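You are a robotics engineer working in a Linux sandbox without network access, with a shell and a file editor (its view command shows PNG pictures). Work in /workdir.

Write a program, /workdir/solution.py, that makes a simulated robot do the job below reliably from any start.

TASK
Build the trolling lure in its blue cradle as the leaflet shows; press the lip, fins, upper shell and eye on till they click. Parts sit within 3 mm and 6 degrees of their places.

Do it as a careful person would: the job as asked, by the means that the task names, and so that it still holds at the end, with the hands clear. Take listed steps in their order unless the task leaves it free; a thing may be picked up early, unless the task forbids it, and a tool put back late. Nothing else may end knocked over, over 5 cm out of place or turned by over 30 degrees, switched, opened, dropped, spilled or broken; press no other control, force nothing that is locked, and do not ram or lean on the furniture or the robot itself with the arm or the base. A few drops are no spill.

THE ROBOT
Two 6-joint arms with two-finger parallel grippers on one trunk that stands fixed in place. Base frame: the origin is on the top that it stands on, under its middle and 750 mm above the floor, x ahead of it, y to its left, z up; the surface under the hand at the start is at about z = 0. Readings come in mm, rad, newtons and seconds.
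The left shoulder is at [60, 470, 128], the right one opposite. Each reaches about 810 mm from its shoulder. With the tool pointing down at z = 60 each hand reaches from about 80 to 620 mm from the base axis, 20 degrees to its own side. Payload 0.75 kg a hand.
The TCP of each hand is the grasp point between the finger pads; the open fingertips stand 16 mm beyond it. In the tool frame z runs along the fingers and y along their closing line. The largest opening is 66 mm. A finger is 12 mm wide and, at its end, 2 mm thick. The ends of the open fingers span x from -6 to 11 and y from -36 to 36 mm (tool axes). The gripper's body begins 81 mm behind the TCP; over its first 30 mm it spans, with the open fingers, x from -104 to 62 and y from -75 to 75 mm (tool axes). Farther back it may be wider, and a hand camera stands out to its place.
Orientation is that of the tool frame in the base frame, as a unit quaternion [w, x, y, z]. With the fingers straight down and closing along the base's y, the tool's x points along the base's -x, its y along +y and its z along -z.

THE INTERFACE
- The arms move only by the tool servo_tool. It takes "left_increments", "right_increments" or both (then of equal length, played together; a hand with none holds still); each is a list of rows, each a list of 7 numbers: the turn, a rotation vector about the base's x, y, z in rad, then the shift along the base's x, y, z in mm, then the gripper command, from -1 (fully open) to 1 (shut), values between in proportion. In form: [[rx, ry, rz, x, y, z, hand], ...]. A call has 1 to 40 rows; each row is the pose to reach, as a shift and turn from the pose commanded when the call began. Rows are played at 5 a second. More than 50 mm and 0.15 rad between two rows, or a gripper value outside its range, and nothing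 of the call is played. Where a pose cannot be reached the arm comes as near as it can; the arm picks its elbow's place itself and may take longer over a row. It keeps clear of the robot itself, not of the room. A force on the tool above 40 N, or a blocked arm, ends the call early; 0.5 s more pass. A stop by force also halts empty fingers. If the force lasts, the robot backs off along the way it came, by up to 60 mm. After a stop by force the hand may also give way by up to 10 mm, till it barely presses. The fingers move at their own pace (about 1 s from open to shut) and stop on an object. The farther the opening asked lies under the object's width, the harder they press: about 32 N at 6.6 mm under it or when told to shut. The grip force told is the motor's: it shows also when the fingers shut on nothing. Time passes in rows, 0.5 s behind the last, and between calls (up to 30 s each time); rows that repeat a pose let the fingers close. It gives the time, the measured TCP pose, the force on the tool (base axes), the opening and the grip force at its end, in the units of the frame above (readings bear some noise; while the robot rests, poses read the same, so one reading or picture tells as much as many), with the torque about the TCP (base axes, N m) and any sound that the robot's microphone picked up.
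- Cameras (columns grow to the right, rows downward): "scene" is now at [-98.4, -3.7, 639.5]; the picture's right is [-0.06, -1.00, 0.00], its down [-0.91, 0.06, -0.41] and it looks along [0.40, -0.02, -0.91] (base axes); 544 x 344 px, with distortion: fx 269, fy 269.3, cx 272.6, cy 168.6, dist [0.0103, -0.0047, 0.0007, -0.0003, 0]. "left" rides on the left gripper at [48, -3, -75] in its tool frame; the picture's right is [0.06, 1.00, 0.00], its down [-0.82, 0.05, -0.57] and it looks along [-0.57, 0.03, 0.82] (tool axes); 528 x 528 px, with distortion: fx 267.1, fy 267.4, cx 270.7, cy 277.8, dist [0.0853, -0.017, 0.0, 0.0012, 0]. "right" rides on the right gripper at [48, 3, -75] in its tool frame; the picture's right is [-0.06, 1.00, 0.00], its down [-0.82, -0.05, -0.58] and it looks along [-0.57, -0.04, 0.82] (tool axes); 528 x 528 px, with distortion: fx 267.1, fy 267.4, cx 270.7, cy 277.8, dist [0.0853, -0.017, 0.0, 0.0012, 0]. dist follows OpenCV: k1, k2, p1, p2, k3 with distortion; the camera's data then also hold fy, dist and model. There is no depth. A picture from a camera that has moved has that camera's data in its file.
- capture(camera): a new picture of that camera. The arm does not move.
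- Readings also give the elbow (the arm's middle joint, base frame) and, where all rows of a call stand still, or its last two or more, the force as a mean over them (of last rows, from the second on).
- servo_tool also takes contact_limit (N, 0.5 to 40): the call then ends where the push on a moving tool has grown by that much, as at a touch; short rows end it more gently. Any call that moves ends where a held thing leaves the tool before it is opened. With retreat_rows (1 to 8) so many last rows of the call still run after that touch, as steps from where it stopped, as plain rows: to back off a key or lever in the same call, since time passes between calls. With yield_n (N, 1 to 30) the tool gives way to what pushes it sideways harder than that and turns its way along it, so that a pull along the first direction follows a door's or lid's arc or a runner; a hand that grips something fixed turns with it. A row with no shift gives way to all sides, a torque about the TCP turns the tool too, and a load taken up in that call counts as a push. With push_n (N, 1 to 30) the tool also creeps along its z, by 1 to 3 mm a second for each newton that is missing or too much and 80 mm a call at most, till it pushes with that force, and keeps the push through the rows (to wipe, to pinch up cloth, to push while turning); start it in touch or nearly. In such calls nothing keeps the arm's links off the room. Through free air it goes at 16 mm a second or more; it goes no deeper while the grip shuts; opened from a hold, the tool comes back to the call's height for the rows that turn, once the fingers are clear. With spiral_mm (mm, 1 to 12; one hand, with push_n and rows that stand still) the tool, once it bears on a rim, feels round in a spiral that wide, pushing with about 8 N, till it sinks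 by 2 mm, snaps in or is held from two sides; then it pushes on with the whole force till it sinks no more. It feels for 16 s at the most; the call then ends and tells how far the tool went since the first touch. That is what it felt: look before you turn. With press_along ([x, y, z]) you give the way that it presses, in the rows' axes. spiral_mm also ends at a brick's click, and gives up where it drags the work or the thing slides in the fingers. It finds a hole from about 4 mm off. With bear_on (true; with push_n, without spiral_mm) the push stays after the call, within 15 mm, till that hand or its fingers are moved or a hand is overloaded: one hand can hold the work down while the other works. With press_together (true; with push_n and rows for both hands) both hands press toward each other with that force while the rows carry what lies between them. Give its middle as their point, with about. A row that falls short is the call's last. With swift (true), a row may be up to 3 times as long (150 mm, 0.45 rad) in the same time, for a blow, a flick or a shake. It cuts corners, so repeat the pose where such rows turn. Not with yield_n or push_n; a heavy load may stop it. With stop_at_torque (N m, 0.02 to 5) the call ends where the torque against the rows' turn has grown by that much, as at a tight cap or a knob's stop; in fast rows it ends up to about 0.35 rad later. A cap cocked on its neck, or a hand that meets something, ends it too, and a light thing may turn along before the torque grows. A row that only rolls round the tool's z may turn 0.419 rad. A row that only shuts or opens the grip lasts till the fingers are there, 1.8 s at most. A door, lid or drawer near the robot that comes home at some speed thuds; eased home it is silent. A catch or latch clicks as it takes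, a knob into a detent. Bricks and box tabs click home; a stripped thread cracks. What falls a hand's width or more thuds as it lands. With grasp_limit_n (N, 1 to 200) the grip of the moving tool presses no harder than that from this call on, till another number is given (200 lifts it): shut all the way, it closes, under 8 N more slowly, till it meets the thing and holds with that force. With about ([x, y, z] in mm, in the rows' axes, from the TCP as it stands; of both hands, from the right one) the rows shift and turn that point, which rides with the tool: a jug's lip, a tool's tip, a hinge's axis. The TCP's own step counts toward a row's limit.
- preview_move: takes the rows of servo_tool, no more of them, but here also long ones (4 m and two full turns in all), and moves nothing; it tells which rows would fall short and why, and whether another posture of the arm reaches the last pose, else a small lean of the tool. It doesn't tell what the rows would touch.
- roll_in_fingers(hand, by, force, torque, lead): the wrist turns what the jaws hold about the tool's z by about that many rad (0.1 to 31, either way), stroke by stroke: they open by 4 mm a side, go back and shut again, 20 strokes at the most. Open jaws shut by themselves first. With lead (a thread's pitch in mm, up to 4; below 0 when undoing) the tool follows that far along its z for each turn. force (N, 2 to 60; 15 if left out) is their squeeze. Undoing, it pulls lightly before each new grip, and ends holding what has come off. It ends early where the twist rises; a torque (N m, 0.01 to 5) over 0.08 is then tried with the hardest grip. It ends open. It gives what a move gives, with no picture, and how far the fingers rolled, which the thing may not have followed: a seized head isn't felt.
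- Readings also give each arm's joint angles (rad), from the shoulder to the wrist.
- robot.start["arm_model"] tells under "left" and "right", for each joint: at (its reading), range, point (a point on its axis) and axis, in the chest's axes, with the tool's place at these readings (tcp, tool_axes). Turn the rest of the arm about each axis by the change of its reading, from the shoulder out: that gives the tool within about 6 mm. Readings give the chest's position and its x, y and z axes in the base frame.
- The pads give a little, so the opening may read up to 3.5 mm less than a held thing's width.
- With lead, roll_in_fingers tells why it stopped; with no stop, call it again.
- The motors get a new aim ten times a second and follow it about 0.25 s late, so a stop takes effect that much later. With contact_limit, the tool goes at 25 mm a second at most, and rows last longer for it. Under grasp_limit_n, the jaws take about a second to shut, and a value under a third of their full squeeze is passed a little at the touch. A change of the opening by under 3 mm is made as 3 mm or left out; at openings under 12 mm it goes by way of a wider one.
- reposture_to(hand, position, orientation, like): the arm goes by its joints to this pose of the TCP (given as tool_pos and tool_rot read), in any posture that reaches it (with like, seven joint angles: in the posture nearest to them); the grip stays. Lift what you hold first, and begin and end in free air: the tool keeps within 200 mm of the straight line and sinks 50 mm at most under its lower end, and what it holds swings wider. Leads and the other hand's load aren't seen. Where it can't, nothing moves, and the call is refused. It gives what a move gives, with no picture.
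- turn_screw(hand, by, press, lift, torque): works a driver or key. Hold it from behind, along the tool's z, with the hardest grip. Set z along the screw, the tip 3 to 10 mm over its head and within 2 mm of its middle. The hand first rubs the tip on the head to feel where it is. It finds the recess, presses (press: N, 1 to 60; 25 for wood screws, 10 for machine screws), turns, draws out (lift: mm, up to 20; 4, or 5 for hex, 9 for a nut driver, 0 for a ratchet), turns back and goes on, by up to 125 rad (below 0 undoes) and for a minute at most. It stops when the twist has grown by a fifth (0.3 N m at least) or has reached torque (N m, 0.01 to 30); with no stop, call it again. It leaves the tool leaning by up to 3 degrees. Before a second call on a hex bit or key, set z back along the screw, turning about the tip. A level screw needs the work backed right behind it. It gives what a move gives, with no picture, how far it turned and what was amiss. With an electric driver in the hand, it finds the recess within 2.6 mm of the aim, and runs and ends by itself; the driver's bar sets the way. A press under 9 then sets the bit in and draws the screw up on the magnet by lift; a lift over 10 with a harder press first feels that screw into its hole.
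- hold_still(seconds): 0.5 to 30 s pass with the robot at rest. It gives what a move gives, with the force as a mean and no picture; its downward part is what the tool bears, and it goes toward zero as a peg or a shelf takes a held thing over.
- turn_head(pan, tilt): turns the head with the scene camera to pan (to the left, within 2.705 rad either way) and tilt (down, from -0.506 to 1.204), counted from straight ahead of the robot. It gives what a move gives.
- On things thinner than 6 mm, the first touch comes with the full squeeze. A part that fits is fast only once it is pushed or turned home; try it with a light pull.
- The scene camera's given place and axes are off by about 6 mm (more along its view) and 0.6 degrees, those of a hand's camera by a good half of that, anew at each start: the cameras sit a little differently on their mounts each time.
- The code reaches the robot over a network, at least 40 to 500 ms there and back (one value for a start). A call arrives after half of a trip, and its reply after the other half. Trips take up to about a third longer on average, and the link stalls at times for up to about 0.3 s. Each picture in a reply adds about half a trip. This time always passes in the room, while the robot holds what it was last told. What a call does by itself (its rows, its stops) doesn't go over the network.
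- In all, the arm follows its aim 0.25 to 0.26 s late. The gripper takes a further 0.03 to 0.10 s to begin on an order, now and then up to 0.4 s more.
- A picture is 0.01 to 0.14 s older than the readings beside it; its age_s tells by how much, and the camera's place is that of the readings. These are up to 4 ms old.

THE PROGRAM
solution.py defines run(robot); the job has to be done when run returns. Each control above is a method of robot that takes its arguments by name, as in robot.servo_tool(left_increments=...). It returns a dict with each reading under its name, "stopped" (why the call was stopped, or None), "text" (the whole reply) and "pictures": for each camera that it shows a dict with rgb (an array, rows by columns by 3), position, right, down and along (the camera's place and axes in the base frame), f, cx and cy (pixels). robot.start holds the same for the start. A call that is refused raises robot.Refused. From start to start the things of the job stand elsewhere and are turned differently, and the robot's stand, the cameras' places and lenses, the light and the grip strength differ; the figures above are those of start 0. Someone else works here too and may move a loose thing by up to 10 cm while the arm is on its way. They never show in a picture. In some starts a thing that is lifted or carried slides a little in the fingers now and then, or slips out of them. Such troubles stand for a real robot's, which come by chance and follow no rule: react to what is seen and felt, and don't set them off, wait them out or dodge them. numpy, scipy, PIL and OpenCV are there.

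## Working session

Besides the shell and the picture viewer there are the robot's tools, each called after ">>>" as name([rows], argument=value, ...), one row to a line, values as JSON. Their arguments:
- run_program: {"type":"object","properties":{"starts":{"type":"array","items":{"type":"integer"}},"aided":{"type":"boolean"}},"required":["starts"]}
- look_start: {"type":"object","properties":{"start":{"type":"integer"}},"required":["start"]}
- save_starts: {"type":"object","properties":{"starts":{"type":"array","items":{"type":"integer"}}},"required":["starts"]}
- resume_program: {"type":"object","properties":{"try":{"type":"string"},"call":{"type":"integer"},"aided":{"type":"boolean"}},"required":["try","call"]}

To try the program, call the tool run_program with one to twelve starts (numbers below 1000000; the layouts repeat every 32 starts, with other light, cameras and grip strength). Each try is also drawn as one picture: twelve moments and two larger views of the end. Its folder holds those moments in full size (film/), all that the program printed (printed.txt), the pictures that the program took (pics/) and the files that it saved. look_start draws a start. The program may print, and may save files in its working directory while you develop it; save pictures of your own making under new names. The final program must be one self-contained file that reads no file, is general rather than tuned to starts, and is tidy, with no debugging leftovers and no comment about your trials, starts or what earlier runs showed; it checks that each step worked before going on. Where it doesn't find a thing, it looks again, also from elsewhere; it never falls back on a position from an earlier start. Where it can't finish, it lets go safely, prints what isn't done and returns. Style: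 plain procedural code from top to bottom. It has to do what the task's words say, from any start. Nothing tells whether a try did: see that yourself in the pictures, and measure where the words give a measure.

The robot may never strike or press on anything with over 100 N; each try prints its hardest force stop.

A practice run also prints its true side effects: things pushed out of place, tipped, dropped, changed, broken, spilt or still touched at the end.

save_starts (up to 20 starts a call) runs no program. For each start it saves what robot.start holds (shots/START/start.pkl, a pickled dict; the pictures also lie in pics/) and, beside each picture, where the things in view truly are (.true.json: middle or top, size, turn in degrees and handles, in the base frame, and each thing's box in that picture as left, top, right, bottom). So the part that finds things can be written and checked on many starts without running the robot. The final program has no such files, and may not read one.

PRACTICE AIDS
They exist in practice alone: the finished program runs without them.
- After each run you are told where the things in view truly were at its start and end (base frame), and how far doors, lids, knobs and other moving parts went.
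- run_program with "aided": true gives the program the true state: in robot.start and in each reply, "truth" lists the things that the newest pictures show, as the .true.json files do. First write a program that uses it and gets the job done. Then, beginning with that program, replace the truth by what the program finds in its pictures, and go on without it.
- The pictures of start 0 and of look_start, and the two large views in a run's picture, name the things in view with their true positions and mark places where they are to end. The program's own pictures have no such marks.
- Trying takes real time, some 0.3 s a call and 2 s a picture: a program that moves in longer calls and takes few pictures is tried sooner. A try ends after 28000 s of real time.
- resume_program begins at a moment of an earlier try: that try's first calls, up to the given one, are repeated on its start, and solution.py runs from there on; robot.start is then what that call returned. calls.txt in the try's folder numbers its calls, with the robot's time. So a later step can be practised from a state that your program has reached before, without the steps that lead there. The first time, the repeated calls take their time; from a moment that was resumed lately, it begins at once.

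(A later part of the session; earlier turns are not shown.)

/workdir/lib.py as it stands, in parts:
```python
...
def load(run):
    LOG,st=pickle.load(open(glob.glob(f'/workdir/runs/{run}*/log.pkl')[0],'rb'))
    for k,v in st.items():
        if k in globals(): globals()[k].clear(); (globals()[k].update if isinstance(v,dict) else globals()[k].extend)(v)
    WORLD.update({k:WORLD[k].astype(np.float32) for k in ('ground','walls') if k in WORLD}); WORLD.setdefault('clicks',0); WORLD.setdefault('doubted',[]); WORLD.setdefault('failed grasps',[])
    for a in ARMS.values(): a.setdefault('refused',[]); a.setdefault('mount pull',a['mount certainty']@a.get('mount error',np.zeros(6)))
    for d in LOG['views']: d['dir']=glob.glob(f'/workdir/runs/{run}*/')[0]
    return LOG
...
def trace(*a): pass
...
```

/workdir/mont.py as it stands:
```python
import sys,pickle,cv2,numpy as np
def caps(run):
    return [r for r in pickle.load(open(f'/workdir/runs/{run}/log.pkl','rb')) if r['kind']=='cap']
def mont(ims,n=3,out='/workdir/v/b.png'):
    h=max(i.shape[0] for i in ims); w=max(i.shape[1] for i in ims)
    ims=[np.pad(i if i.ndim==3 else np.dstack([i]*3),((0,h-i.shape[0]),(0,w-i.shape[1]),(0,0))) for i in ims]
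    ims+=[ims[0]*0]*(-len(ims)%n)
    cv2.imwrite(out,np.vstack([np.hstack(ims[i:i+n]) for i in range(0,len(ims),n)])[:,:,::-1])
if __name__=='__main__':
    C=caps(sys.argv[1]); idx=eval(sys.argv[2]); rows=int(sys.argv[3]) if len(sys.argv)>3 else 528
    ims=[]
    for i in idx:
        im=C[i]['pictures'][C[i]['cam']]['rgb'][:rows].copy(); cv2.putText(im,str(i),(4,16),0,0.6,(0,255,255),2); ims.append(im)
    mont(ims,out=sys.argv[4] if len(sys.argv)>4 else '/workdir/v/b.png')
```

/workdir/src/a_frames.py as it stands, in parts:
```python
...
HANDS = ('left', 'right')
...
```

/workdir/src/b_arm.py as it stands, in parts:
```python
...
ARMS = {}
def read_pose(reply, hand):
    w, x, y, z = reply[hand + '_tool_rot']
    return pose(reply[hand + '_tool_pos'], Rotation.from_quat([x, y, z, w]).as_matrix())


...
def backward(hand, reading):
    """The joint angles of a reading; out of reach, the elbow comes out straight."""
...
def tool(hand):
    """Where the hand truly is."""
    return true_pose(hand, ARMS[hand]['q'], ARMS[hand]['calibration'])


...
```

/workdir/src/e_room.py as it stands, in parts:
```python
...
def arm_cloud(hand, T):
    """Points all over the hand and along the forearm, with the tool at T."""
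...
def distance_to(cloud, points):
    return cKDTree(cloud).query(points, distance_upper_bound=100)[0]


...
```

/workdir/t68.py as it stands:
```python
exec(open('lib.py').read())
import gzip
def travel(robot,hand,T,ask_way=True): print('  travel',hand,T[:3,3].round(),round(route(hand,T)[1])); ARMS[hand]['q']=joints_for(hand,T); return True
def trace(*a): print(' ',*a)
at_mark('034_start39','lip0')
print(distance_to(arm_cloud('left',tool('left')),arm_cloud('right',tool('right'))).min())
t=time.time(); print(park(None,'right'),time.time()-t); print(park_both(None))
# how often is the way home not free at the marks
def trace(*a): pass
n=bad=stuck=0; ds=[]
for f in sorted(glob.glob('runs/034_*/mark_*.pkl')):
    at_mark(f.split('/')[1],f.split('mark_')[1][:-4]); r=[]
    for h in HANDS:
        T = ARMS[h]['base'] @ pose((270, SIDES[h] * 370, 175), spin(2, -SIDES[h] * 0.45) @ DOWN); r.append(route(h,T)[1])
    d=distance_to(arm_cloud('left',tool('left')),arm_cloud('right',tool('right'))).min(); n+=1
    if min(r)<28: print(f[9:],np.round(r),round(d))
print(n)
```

```bash
cd /workdir; sed -i 's/round(route(hand,T)\[1\])/np.round(route(hand,T)[1])/; s/round(d))/np.round(d))/' t68.py; python3 t68.py
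```

```text
47.027075078875434
False 0.5365056991577148
  park both
  travel left [-99. 305. 175.] 45.0
  travel right [ -99. -435.  175.] inf
True
start101/mark_ball1.pkl [26. 58.] 57.0
start101/mark_brass1.pkl [15. 53.] 49.0
start101/mark_lead0.pkl [19. 46.] 44.0
start32/mark_ball0.pkl [25. 40.] 37.0
start32/mark_ball1.pkl [25. 62.] 62.0
start32/mark_eye0.pkl [50. 12.] 46.0
start32/mark_lead0.pkl [16. 45.] 40.0
start32/mark_swivel1.pkl [17. 34.] 37.0
start34/mark_brass0.pkl [25. 38.] 38.0
start34/mark_brass1.pkl [12. 33.] 33.0
start34/mark_swivel1.pkl [18. 52.] 48.0
start34/mark_swivel2.pkl [40. 27.] 33.0
start34/mark_upper shell0.pkl [34. 11.] 25.0
start35/mark_swivel2.pkl [35. 27.] 25.0
start39/mark_lip0.pkl [45.  1.] 47.0
start39/mark_swivel1.pkl [51. 25.] 40.0
start39/mark_swivel2.pkl [37.  1.] 29.0
start41/mark_ball0.pkl [70. 28.] 60.0
start41/mark_belly fin0.pkl [ 3. 18.] 6.0
start41/mark_lead0.pkl [27. 51.] 50.0
start41/mark_swivel0.pkl [ 9. 53.] 51.0
start41/mark_tail fin0.pkl [25. 35.] 36.0
start65/mark_back fin0.pkl [20. 32.] 31.0
start65/mark_ball0.pkl [18. 37.] 36.0
start65/mark_ball1.pkl [14. 42.] 39.0
start65/mark_brass0.pkl [ 6. 56.] 51.0
start65/mark_brass1.pkl [14. 39.] 35.0
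start65/mark_lead0.pkl [22. 47.] 41.0
start65/mark_lead1.pkl [19. 46.] 44.0
start65/mark_swivel1.pkl [11. 64.] 54.0
start65/mark_tail fin0.pkl [30. 26.] 38.0
start65/mark_upper shell0.pkl [34.  8.] 32.0
start68/mark_ball0.pkl [16. 43.] 42.0
start68/mark_ball1.pkl [20. 39.] 36.0
start68/mark_brass0.pkl [14. 35.] 36.0
start68/mark_brass1.pkl [ 3. 35.] 37.0
start68/mark_lead1.pkl [20. 41.] 37.0
start68/mark_upper shell0.pkl [62.  5.] 56.0
start70/mark_ball1.pkl [ 1. 36.] 26.0
start70/mark_belly fin0.pkl [51.  2.] 40.0
start70/mark_brass1.pkl [53. 17.] 49.0
start70/mark_lead0.pkl [27. 45.] 45.0
start70/mark_swivel1.pkl [38. 13.] 35.0
start72/mark_brass1.pkl [32. 16.] 35.0
start78/mark_ball0.pkl [20. 56.] 59.0
start78/mark_ball1.pkl [23. 38.] 38.0
start78/mark_lead0.pkl [27. 48.] 48.0
start78/mark_swivel2.pkl [43. 28.] 31.0
start78/mark_upper shell0.pkl [48. 14.] 43.0
216
```

```bash
cd /workdir; cat > t69.py <<'E'
exec(open('lib.py').read())
import bisect
for f in sorted(glob.glob('runs/%s_*/log.pkl'%sys.argv[1])):
    run=f.split('/')[1]; L=load(run); tr=[l.split(' ',1) for l in open('runs/%s/trace.txt'%run).read().strip().split('\n')]; ns=[int(t[0]) for t in tr]
    out=[]; prev=False; guard=0
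    for n,name,k,r in L['calls']:
        if name!='servo_tool': continue
        guard+='other arm' in r['text']
        for h in HANDS: ARMS[h]['q']=backward(h,read_pose(r,h)); ARMS[h]['width']=r[h+'_gripper_width']
        if n<68 or np.linalg.norm(tool('left')[:3,3]-tool('right')[:3,3])>330: prev=False; continue
        d=distance_to(arm_cloud('left',tool('left')),arm_cloud('right',tool('right'))).min()
        if d<16 and not prev: out.append('%d:%s d%d after[%s]'%(n,[a[0] for a in k if a.endswith('ments')][0],d,tr[bisect.bisect_left(ns,n)-1][1][:28]))
        prev=d<16
    print(run,'guard',guard,*out)
E
python3 t69.py 034
```

```text
034_start101 guard 0
034_start32 guard 0
034_start34 guard 0
034_start35 guard 0
034_start39 guard 13 578:r d3 after[plan left lip@[ -19.1 -210.3]
034_start41 guard 0 655:l d14 after[low [-0.13 2.7 2.08] [ 0.18 ]
034_start43 guard 0 241:r d15 after[watch right 10397 204 [-0.56]
034_start65 guard 0
034_start68 guard 0
034_start70 guard 0
034_start72 guard 0 233:l d14 after[lifted 9.60]
034_start78 guard 0
```

```bash
cd /workdir && wc -l src/*.py && cat res.py && cat build.py && cat exp2.py
```

```text
    90 src/a_frames.py
   281 src/b_arm.py
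   281 src/c_sight.py
   187 src/d_parts.py
   249 src/e_room.py
   357 src/f_finding.py
   187 src/g_grasps.py
   388 src/h_handling.py
   204 src/i_job.py
  2224 total
# python3 res.py run_start mark lastkind lastseat : exp for resuming; prints the call
import sys,re,gzip,pickle,os
run,kind,seat=sys.argv[1],sys.argv[2],int(sys.argv[3]); last=(sys.argv[4],int(sys.argv[5])) if len(sys.argv)>4 else (kind,seat)
s=open('exp.py').read(); s=s[:s.index('def experiment')]+"def experiment(robot):\n    restore(%r, %r); steps(robot, %r, %r)\n"%(run,kind+str(seat),(kind,seat),last)
open('exp_res.py','w').write(s); os.system('python3 build.py exp_res.py')
print('call',pickle.load(gzip.open('runs/%s/mark_%s%d.pkl'%(run,kind,seat)))[1])
import glob,sys,re,ast
def source(): return ''.join(open(f).read() for f in sorted(glob.glob('/workdir/src/*.py')))
def final():
    s=re.sub(r'(?m)^ *trace\(.*\n','',source()); assert not re.search(r'(?<![.\w])trace\(',s); return s
if __name__=='__main__':
    if len(sys.argv)>1:   # dev: python3 build.py exp.py
        open('/workdir/solution.py','w').write(source()+'\n\n'+open('/workdir/harness.py').read()+'\n\n'+open(sys.argv[1]).read())
    else: open('/workdir/solution.py','w').write(final())
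    compile(open('/workdir/solution.py').read(),'solution.py','exec')
import traceback
def report(kind, seat):
    part = [p for p in PARTS if p['kind'] == kind and p['seat'] == seat]
    if not part or not LOG['truth']: return
    t, s = true_at(kind, middle(kind, part[0]['pose'])), true_at('lower shell', np.zeros(3))
    trace('TRUE', t and (t['centre'].round(1), t['yaw'], t['tilt']), s and (s['centre'].round(1), s['yaw'], s['tilt']))
def steps(robot, first=('lower shell', 0), last=None):
    todo = [(kind, seat) for kind in ORDER for seat in range(len(SEATS.get(kind, [0])))]
    for kind, seat in todo[todo.index(first):todo.index(last) + 1 if last else None]:
        LOG['tag'] = (kind, seat); trace('=====', kind, seat); mark('%s%d' % (kind, seat))
        try:
            if kind == 'upper shell' and not all_inside(robot):
                print('RECHECK', open_steps()[:-2], end='; ')
                for st in open_steps()[:-2]: assemble(robot, *st); report(*st)
            ok = assemble(robot, kind, seat); report(kind, seat)
        except Exception as e:
            ok = False; open('errors.txt', 'a').write(traceback.format_exc()); print('EXC', repr(e)[:60], end='; ')
            for p in held_parts(): p['hand'] = None
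        if not ok: print(kind, 'FAILED', end='; ')
        save()
        if not ok and kind == 'lower shell': return
    for h in HANDS: park(robot, h)
_assemble = assemble
def assemble(robot, kind, seat):
    LOG['tag'] = (kind, seat); trace('=====', kind, seat); mark('%s%d' % (kind, seat))
    ok = _assemble(robot, kind, seat); report(kind, seat); save()
    if not ok: print(kind, 'FAILED', end='; ')
    return ok
def experiment(robot):
    LOG['tag'] = 'survey'
    _run(robot)
```

```bash
cd /workdir && cat src/a_frames.py src/b_arm.py
```

```text
"""Builds the trolling lure in its cradle.

Lengths are in mm, angles in rad. Poses are 4 x 4 matrices in the mat's frame (origin under the
mat's middle, x away from the robot, y toward the cradle's nose, z up from the table) unless they
are called readings, which are in the robot's base frame.
"""
import cv2
import numpy as np
from scipy.spatial import ConvexHull, cKDTree
from scipy.spatial.transform import Rotation

HANDS = ('left', 'right')
OTHER = {'left': 'right', 'right': 'left'}
SIDES = {'left': 1, 'right': -1}
UP = np.array([0.0, 0.0, 1.0])
DOWN = np.diag([-1.0, 1.0, -1.0])


# ---------------------------------------------------------------- frames

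def unit(v):
    v = np.asarray(v, float)
    return v / (np.linalg.norm(v, axis=-1, keepdims=True) + 1e-12)


def spin(axis, angle):
    """Rotation matrices about x, y or z (axis 0, 1 or 2)."""
    i, j = (axis + 1) % 3, (axis + 2) % 3
    R = np.zeros(np.shape(angle) + (3, 3))
    R[..., axis, axis] = 1
    R[..., i, i] = R[..., j, j] = np.cos(angle)
    R[..., j, i] = np.sin(angle)
    R[..., i, j] = -np.sin(angle)
    return R


def turn(vector):
    vector = np.asarray(vector, float)
    return Rotation.from_rotvec(vector.reshape(-1, 3)).as_matrix().reshape(vector.shape + (3,))


def turn_vector(R):
    return Rotation.from_matrix(R.reshape(-1, 3, 3)).as_rotvec().reshape(R.shape[:-1])


def pose(place=(0, 0, 0), R=np.eye(3)):
    place = np.asarray(place, float)
    T = np.zeros(np.broadcast_shapes(place.shape[:-1], R.shape[:-2]) + (4, 4))
    T[..., :3, :3], T[..., :3, 3], T[..., 3, 3] = R, place, 1
    return T


def inverse(T):
    return np.linalg.inv(T)


def nudged(T, step):
    """T turned by step[:3] and shifted by step[3:], both in its own axes."""
    return T @ pose(step[..., 3:], turn(step[..., :3]))


def gap(A, B):
    """The step that nudges A to B."""
    D = inverse(A) @ B
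    return np.concatenate([turn_vector(D[..., :3, :3]), D[..., :3, 3]], -1)


def shifted(T, by):
    return pose(by) @ T


def carry(T, points):
    return points @ np.swapaxes(T[..., :3, :3], -1, -2) + T[..., None, :3, 3]


def displaced(T, step):
    """T turned about its own origin by step[:3] and shifted by step[3:], both in the outer axes."""
    return pose(T[..., :3, 3] + step[..., 3:], turn(step[..., :3]) @ T[..., :3, :3])


def displacement(A, B):
    return np.concatenate([turn_vector(B[..., :3, :3] @ inverse(A[..., :3, :3])), B[..., :3, 3] - A[..., :3, 3]], -1)


def is_near(A, B, distance, angle):
    return (np.linalg.norm(gap(A, B).reshape(2, 3), axis=1) < [angle, distance]).all()


def box(*ranges):
    return np.stack(np.meshgrid(*ranges), -1).reshape(-1, 3).astype(float)


# ---------------------------------------------------------------- the arms

JOINT_LOW = np.array([-2.9, -1.2, 0.3, -1.5, 0.4, -2.9])
JOINT_HIGH = np.array([2.9, 1.35, 2.7, 1.5, 2.12, 2.9])
FRICTION_BAND = np.array([2.8, 18.0, 8.5, 1.5, 4.0, 1.5]) / 1000
# The tool's own frame has the axes of the reading and its origin between the fingers' ends.
FINGER_ENDS = np.array([4.2, 0.0, 16.0])
# How far off each may be: joint zeros, sag, the base on the mat, the camera on its mount, the fingers.
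CALIBRATION_SPREAD = np.array([.03] * 6 + [.015] * 3 + [.005, .005, .02, 10, 10, 2] + [.006] * 3 + [3] * 3
                              + [.7, 2, .7])
STIFFNESS = np.array([145.0, 245.0, 340.0, 55.0, 100.0, 40.0]) * 1000      # N mm per rad
SIDE_FRICTION = 6.0      # N that the joints' friction may feign sideways
POSE_NOISE = np.array([.0012] * 3 + [.2] * 3)
ARMS = {}


def read_pose(reply, hand):
    w, x, y, z = reply[hand + '_tool_rot']
    return pose(reply[hand + '_tool_pos'], Rotation.from_quat([x, y, z, w]).as_matrix())


def forward(hand, q):
    """The reading that belongs to these joint angles."""
    upper, fore, tool = ARMS[hand]['links']
    A = spin(2, q[..., 0]) @ spin(1, q[..., 1])
    B = A @ spin(1, q[..., 2])
    R = B @ spin(2, q[..., 3]) @ spin(1, q[..., 4]) @ spin(2, q[..., 5])
    return pose(ARMS[hand]['shoulder'] + upper * A[..., 2] + fore * B[..., 2] + tool * R[..., 2], R)


def backward(hand, reading):
    """The joint angles of a reading; out of reach, the elbow comes out straight."""
    upper, fore, tool = ARMS[hand]['links']
    wrist = reading[..., :3, 3] - tool * reading[..., :3, 2] - ARMS[hand]['shoulder']
    waist = np.arctan2(wrist[..., 1], wrist[..., 0])
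    bend = np.arccos(np.clip(((wrist ** 2).sum(-1) - upper ** 2 - fore ** 2) / (2 * upper * fore), -1, 1))
    lean = (np.arctan2(np.hypot(wrist[..., 0], wrist[..., 1]), wrist[..., 2])
            - np.arctan2(fore * np.sin(bend), upper + fore * np.cos(bend)))
    W = spin(1, -lean - bend) @ spin(2, -waist) @ reading[..., :3, :3]
    return np.stack([waist, lean, bend, np.arctan2(W[..., 1, 2], W[..., 0, 2]),
                     np.arccos(np.clip(W[..., 2, 2], -1, 1)), np.arctan2(W[..., 2, 1], -W[..., 2, 0])], -1)


def joint_errors(q, calibration):
    errors = calibration[..., :6] + 0 * q
    upper, fore = np.sin(q[..., 1]), np.sin(q[..., 1] + q[..., 2])
    errors[..., 1] += calibration[..., 6] * upper + calibration[..., 7] * fore
    errors[..., 2] += calibration[..., 8] * fore
    return errors


def base_pose(hand, calibration):
    """Takes the base frame to the mat's frame, with corrections about the hand's shoulder."""
    pivot = pose(ARMS[hand]['shoulder'])
    return ARMS[hand]['base'] @ nudged(pivot, calibration[..., 9:15]) @ inverse(pivot)


def true_pose(hand, q, calibration):
    return (base_pose(hand, calibration) @ forward(hand, q + joint_errors(q, calibration))
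            @ pose(FINGER_ENDS + calibration[..., 21:]))


def lens_pose(hand, q, calibration):
    return true_pose(hand, q, calibration) @ nudged(ARMS[hand]['mount'], calibration[..., 15:21])


def tool(hand):
    """Where the hand truly is."""
    return true_pose(hand, ARMS[hand]['q'], ARMS[hand]['calibration'])


def shoulder(hand):
    return (ARMS[hand]['base'] @ pose(ARMS[hand]['shoulder']))[:3, 3]


def nearer_hand(place):
    return min(HANDS, key=lambda hand: np.linalg.norm(shoulder(hand) - place))


def joints_for(hand, T):
    calibration = ARMS[hand]['calibration']
    q = backward(hand, inverse(base_pose(hand, calibration)) @ T @ pose(-FINGER_ENDS - calibration[21:]))
    return q - joint_errors(q, calibration)


def joint_room(hand, T):
    """How far the joints stay from their limits at T; below zero it is out of reach."""
    q = joints_for(hand, T)
    return np.minimum(q - JOINT_LOW, JOINT_HIGH - q).min(-1)


def slopes(function, x, size):
    """The value of a function of many rows at x, and its derivatives along the last axis."""
    values = function(x + np.vstack([0 * size, np.diag(size)]))
    return values[0], np.moveaxis(values[1:] - values[0], 0, -1) / size


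def calibrate(hand):
    """Fits the arm's errors to all that its camera has told about its own place."""
    arm = ARMS[hand]
    q, seen, certainty = (np.array(column) for column in zip(*arm['sightings']))
    x = arm['calibration']
    for attempt in range(3):
        miss, J = slopes(lambda c: gap(seen, lens_pose(hand, q, c[:, None])), x, CALIBRATION_SPREAD / 100)
        surprise = np.einsum('ni,nij,nj->n', miss, certainty, miss)
        W = certainty / (1 + surprise / 12)[:, None, None] if attempt else certainty
        H = np.einsum('nia,nij,njb->ab', J, W, J, optimize=True) + np.diag(CALIBRATION_SPREAD ** -2)
        g = np.einsum('nia,nij,nj->a', J, W, miss, optimize=True) + x / CALIBRATION_SPREAD ** 2
        H[15:21, 15:21] += arm['mount certainty']
        g[15:21] += arm['mount certainty'] @ x[15:21] - arm['mount pull']
        x = x - np.linalg.solve(H, g)
    arm['calibration'], arm['doubt'] = x, np.linalg.inv(H)


def meet_arms(robot):
    for hand in HANDS:
        model = robot.start['arm_model'][hand]
        points = np.array([model['point'][k] for k in (1, 3, 5)] + [model['tcp']])
        reading = read_pose(robot.start, hand)
        ARMS[hand] = {
            'shoulder': points[0] + robot.start['chest position'],
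            'links': np.linalg.norm(np.diff(points, axis=0), axis=1),
            'mount': inverse(reading @ pose(FINGER_ENDS)) @ picture_pose(robot.start['pictures'][hand]),
            'base': pose(), 'calibration': np.zeros(24), 'doubt': np.diag(CALIBRATION_SPREAD ** 2),
            'mount pull': np.zeros(6), 'mount certainty': np.zeros((6, 6)), 'sightings': [], 'refused': [],
            'slack': np.zeros(6), 'force': np.zeros(3), 'grip': -1.0, 'width': robot.start[hand + '_gripper_width']}
        ARMS[hand]['q'] = backward(hand, reading)


# ---------------------------------------------------------------- moving
#
# Each joint rests somewhere inside a band of friction about its command. 'slack' follows how far
# the command is ahead of the joint, so that a move can take up that play.

def note_reply(reply, hand=None, commanded=0.0):
    for side in HANDS:
        arm = ARMS[side]
        q = backward(side, read_pose(reply, side))
        arm['slack'] = arm['slack'] + (commanded if side == hand else 0) - (q - arm['q'])
        arm['q'], arm['width'] = q, reply[side + '_gripper_width']
        arm['force'] = arm['base'][:3, :3] @ reply[side + '_ft_force']
        if not touches(side):
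            arm['slack'] = np.clip(arm['slack'], -FRICTION_BAND, FRICTION_BAND)
    for part in PARTS:
        if part['hand']:
            part['pose'] = tool(part['hand']) @ part['in hand']
    heard = reply.get('heard') or ''
    WORLD['clicks'] += heard.count('snap') + heard.count('click') - heard.count('pop')
    return reply


def touches(hand):
    """Whether the hand bears down harder than the joints' friction can feign."""
    return ARMS[hand]['force'][2] > 5


def play(robot, hand, path, hold=1, **options):
    """Commands a path of readings, which begins at the present command."""
    arm = ARMS[hand]
    aim = arm['q'] + arm['slack']
    start = forward(hand, aim)
    path = np.concatenate([path] + [path[-1:]] * hold)
    rows = np.c_[turn_vector(path[:, :3, :3] @ start[:3, :3].T).round(5),
                 (path[:, :3, 3] - start[:3, 3]).round(3), np.full(len(path), arm['grip'])]
    try:
        reply = robot.servo_tool(**{hand + '_increments': rows.tolist()}, **options)
    except robot.Refused as refusal:
        trace('REFUSED', refusal)
        return {'stopped': str(refusal)}
    note_reply(reply, hand, backward(hand, path[-1]) - aim)
    if 'out of reach' in reply['text']:
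        arm['refused'] += [backward(hand, path[-1])] * ('other arm' not in reply['text'])
        reply = dict(reply, stopped='out of reach')
    if reply['stopped']:
        arm['slack'] = np.zeros(6)
    return reply


def slide(robot, hand, by, pace=4.0, hold=1, **options):
    """Shifts the command along a line, without turning it."""
    arm = ARMS[hand]
    by = np.asarray(by, float) @ base_pose(hand, arm['calibration'])[:3, :3]
    count = int(np.clip(np.ceil(np.linalg.norm(by) / pace), 1, 40 - hold))
    path = shifted(forward(hand, arm['q'] + arm['slack']), np.outer(np.arange(1, count + 1) / count, by))
    return play(robot, hand, path, hold, **options)


def move(robot, hand, T, pace=30.0):
    """Goes to T along a straight line, with the wrist turning the way its joints allow."""
    arm = ARMS[hand]
    goal = joints_for(hand, T)
    while True:
        aim = arm['q'] + arm['slack']
        ahead = np.clip(arm['slack'] + 3 * (goal - arm['q']), -FRICTION_BAND, FRICTION_BAND)
        ends = forward(hand, np.array([aim, goal + ahead]))
        line = ends[1, :3, 3] - ends[0, :3, 3]
        swing = turn_vector(forward(hand, np.linspace(aim, goal, 21)[1:])[:, :3, :3]
                            @ inverse(forward(hand, np.linspace(aim, goal, 21)[:-1])[:, :3, :3]))
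        count = int(max(np.linalg.norm(line) / pace, 20 * np.linalg.norm(swing, axis=1).max() / 0.11)) + 2
        share = np.arange(1, count + 1) / count
        share = (share - 0.25 * np.sin(2 * np.pi * share) / (2 * np.pi))[:38, None]
        path = forward(hand, aim + share * (goal + ahead - aim))
        path[:, :3, 3] = ends[0, :3, 3] + share * line
        reply = play(robot, hand, path, 2)
        if reply['stopped'] or count <= 38:
            return reply


def tool_slopes(hand):
    """How the tool turns and shifts with each joint."""
    arm, T = ARMS[hand], tool(hand)
    return slopes(lambda q: displacement(T, true_pose(hand, q, arm['calibration'])), arm['q'], np.full(6, 1e-4))[1]


def shift_command(hand, wanted):
    """The shift of the command that takes up the joints' play and then moves the tool as wanted."""
    J = tool_slopes(hand)
    to_joints, by = np.linalg.inv(J)[:, 3:], np.array(wanted, float)
    for _ in range(60):
        ahead = ARMS[hand]['slack'] + to_joints @ by
        by += 0.4 * (wanted - J[3:] @ (ahead - np.clip(ahead, -FRICTION_BAND, FRICTION_BAND)))
    return by


def step_to(robot, hand, place, point=(0, 0, 0)):
    """One careful step that brings a point of the tool's frame to a place nearby."""
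    return slide(robot, hand, shift_command(hand, place - (tool(hand) @ pose(point))[:3, 3]), hold=2)


def settle(robot, hand, T, point=(0, 0, 0), within=0.3, angle=0.02):
    """Brings the tool from nearby to T, most exactly at one point of it; tells whether it got there."""
    for _ in range(3):
        if np.linalg.norm(gap(tool(hand), T)[:3]) > angle and move(robot, hand, T, 8.0)['stopped']:
            return False
    place = (T @ pose(point))[:3, 3]
    for _ in range(8):
        miss = place - (tool(hand) @ pose(point))[:3, 3]
        if np.hypot(miss[0], miss[1]) < within and abs(miss[2]) < 2 * within:
            return True
        if ARMS[hand]['force'][2] > 8 and miss[2] < 0 or step_to(robot, hand, place, point)['stopped']:
            break
    return False


def bear(robot, hand, force):
    """Shifts the command by what the joints must give for the tool to press with this force."""
    arm = ARMS[hand]
    lacking = force + arm['force']
    lacking[:2] *= max(1 - SIDE_FRICTION / (np.linalg.norm(lacking[:2]) + 1e-6), 0)
    give = 0.85 * lacking @ tool_slopes(hand)[3:] / STIFFNESS
    return play(robot, hand, forward(hand, arm['q'] + arm['slack'] + np.outer((0.35, 0.7, 1), give)), 3)


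def sink(robot, hand, bottom, force=7):
    """Goes straight down to a height, unless the tool comes to bear on something with this force."""
    for _ in range(10):
        left = tool(hand)[2, 3] - bottom
        if left < 0.6 or ARMS[hand]['force'][2] > force:
            break
        slide(robot, hand, shift_command(hand, -np.clip(left, 1.2, 2.5) * UP), hold=2)


def feel(robot, hand):
    """Feels round for a hole with what the hand holds."""
    arm = ARMS[hand]
    note_reply(robot.servo_tool(**{hand + '_increments': [[0, 0, 0, 0, 0, 0, arm['grip']]] * 3},
                                push_n=5, spiral_mm=3, press_along=[0, 0, -1]))
    arm['slack'] = -arm['force'] @ tool_slopes(hand)[3:] / STIFFNESS
    bear(robot, hand, -3 * UP)


def aim_grip(hand, width):
    """Sets the opening that the hand's next move takes on."""
    ARMS[hand]['grip'] = float(np.clip(1 - width / 33, -1, 1))


def open_to(robot, hand, width):
    aim_grip(hand, width)
    slide(robot, hand, (0, 0, 0), hold=2)
```

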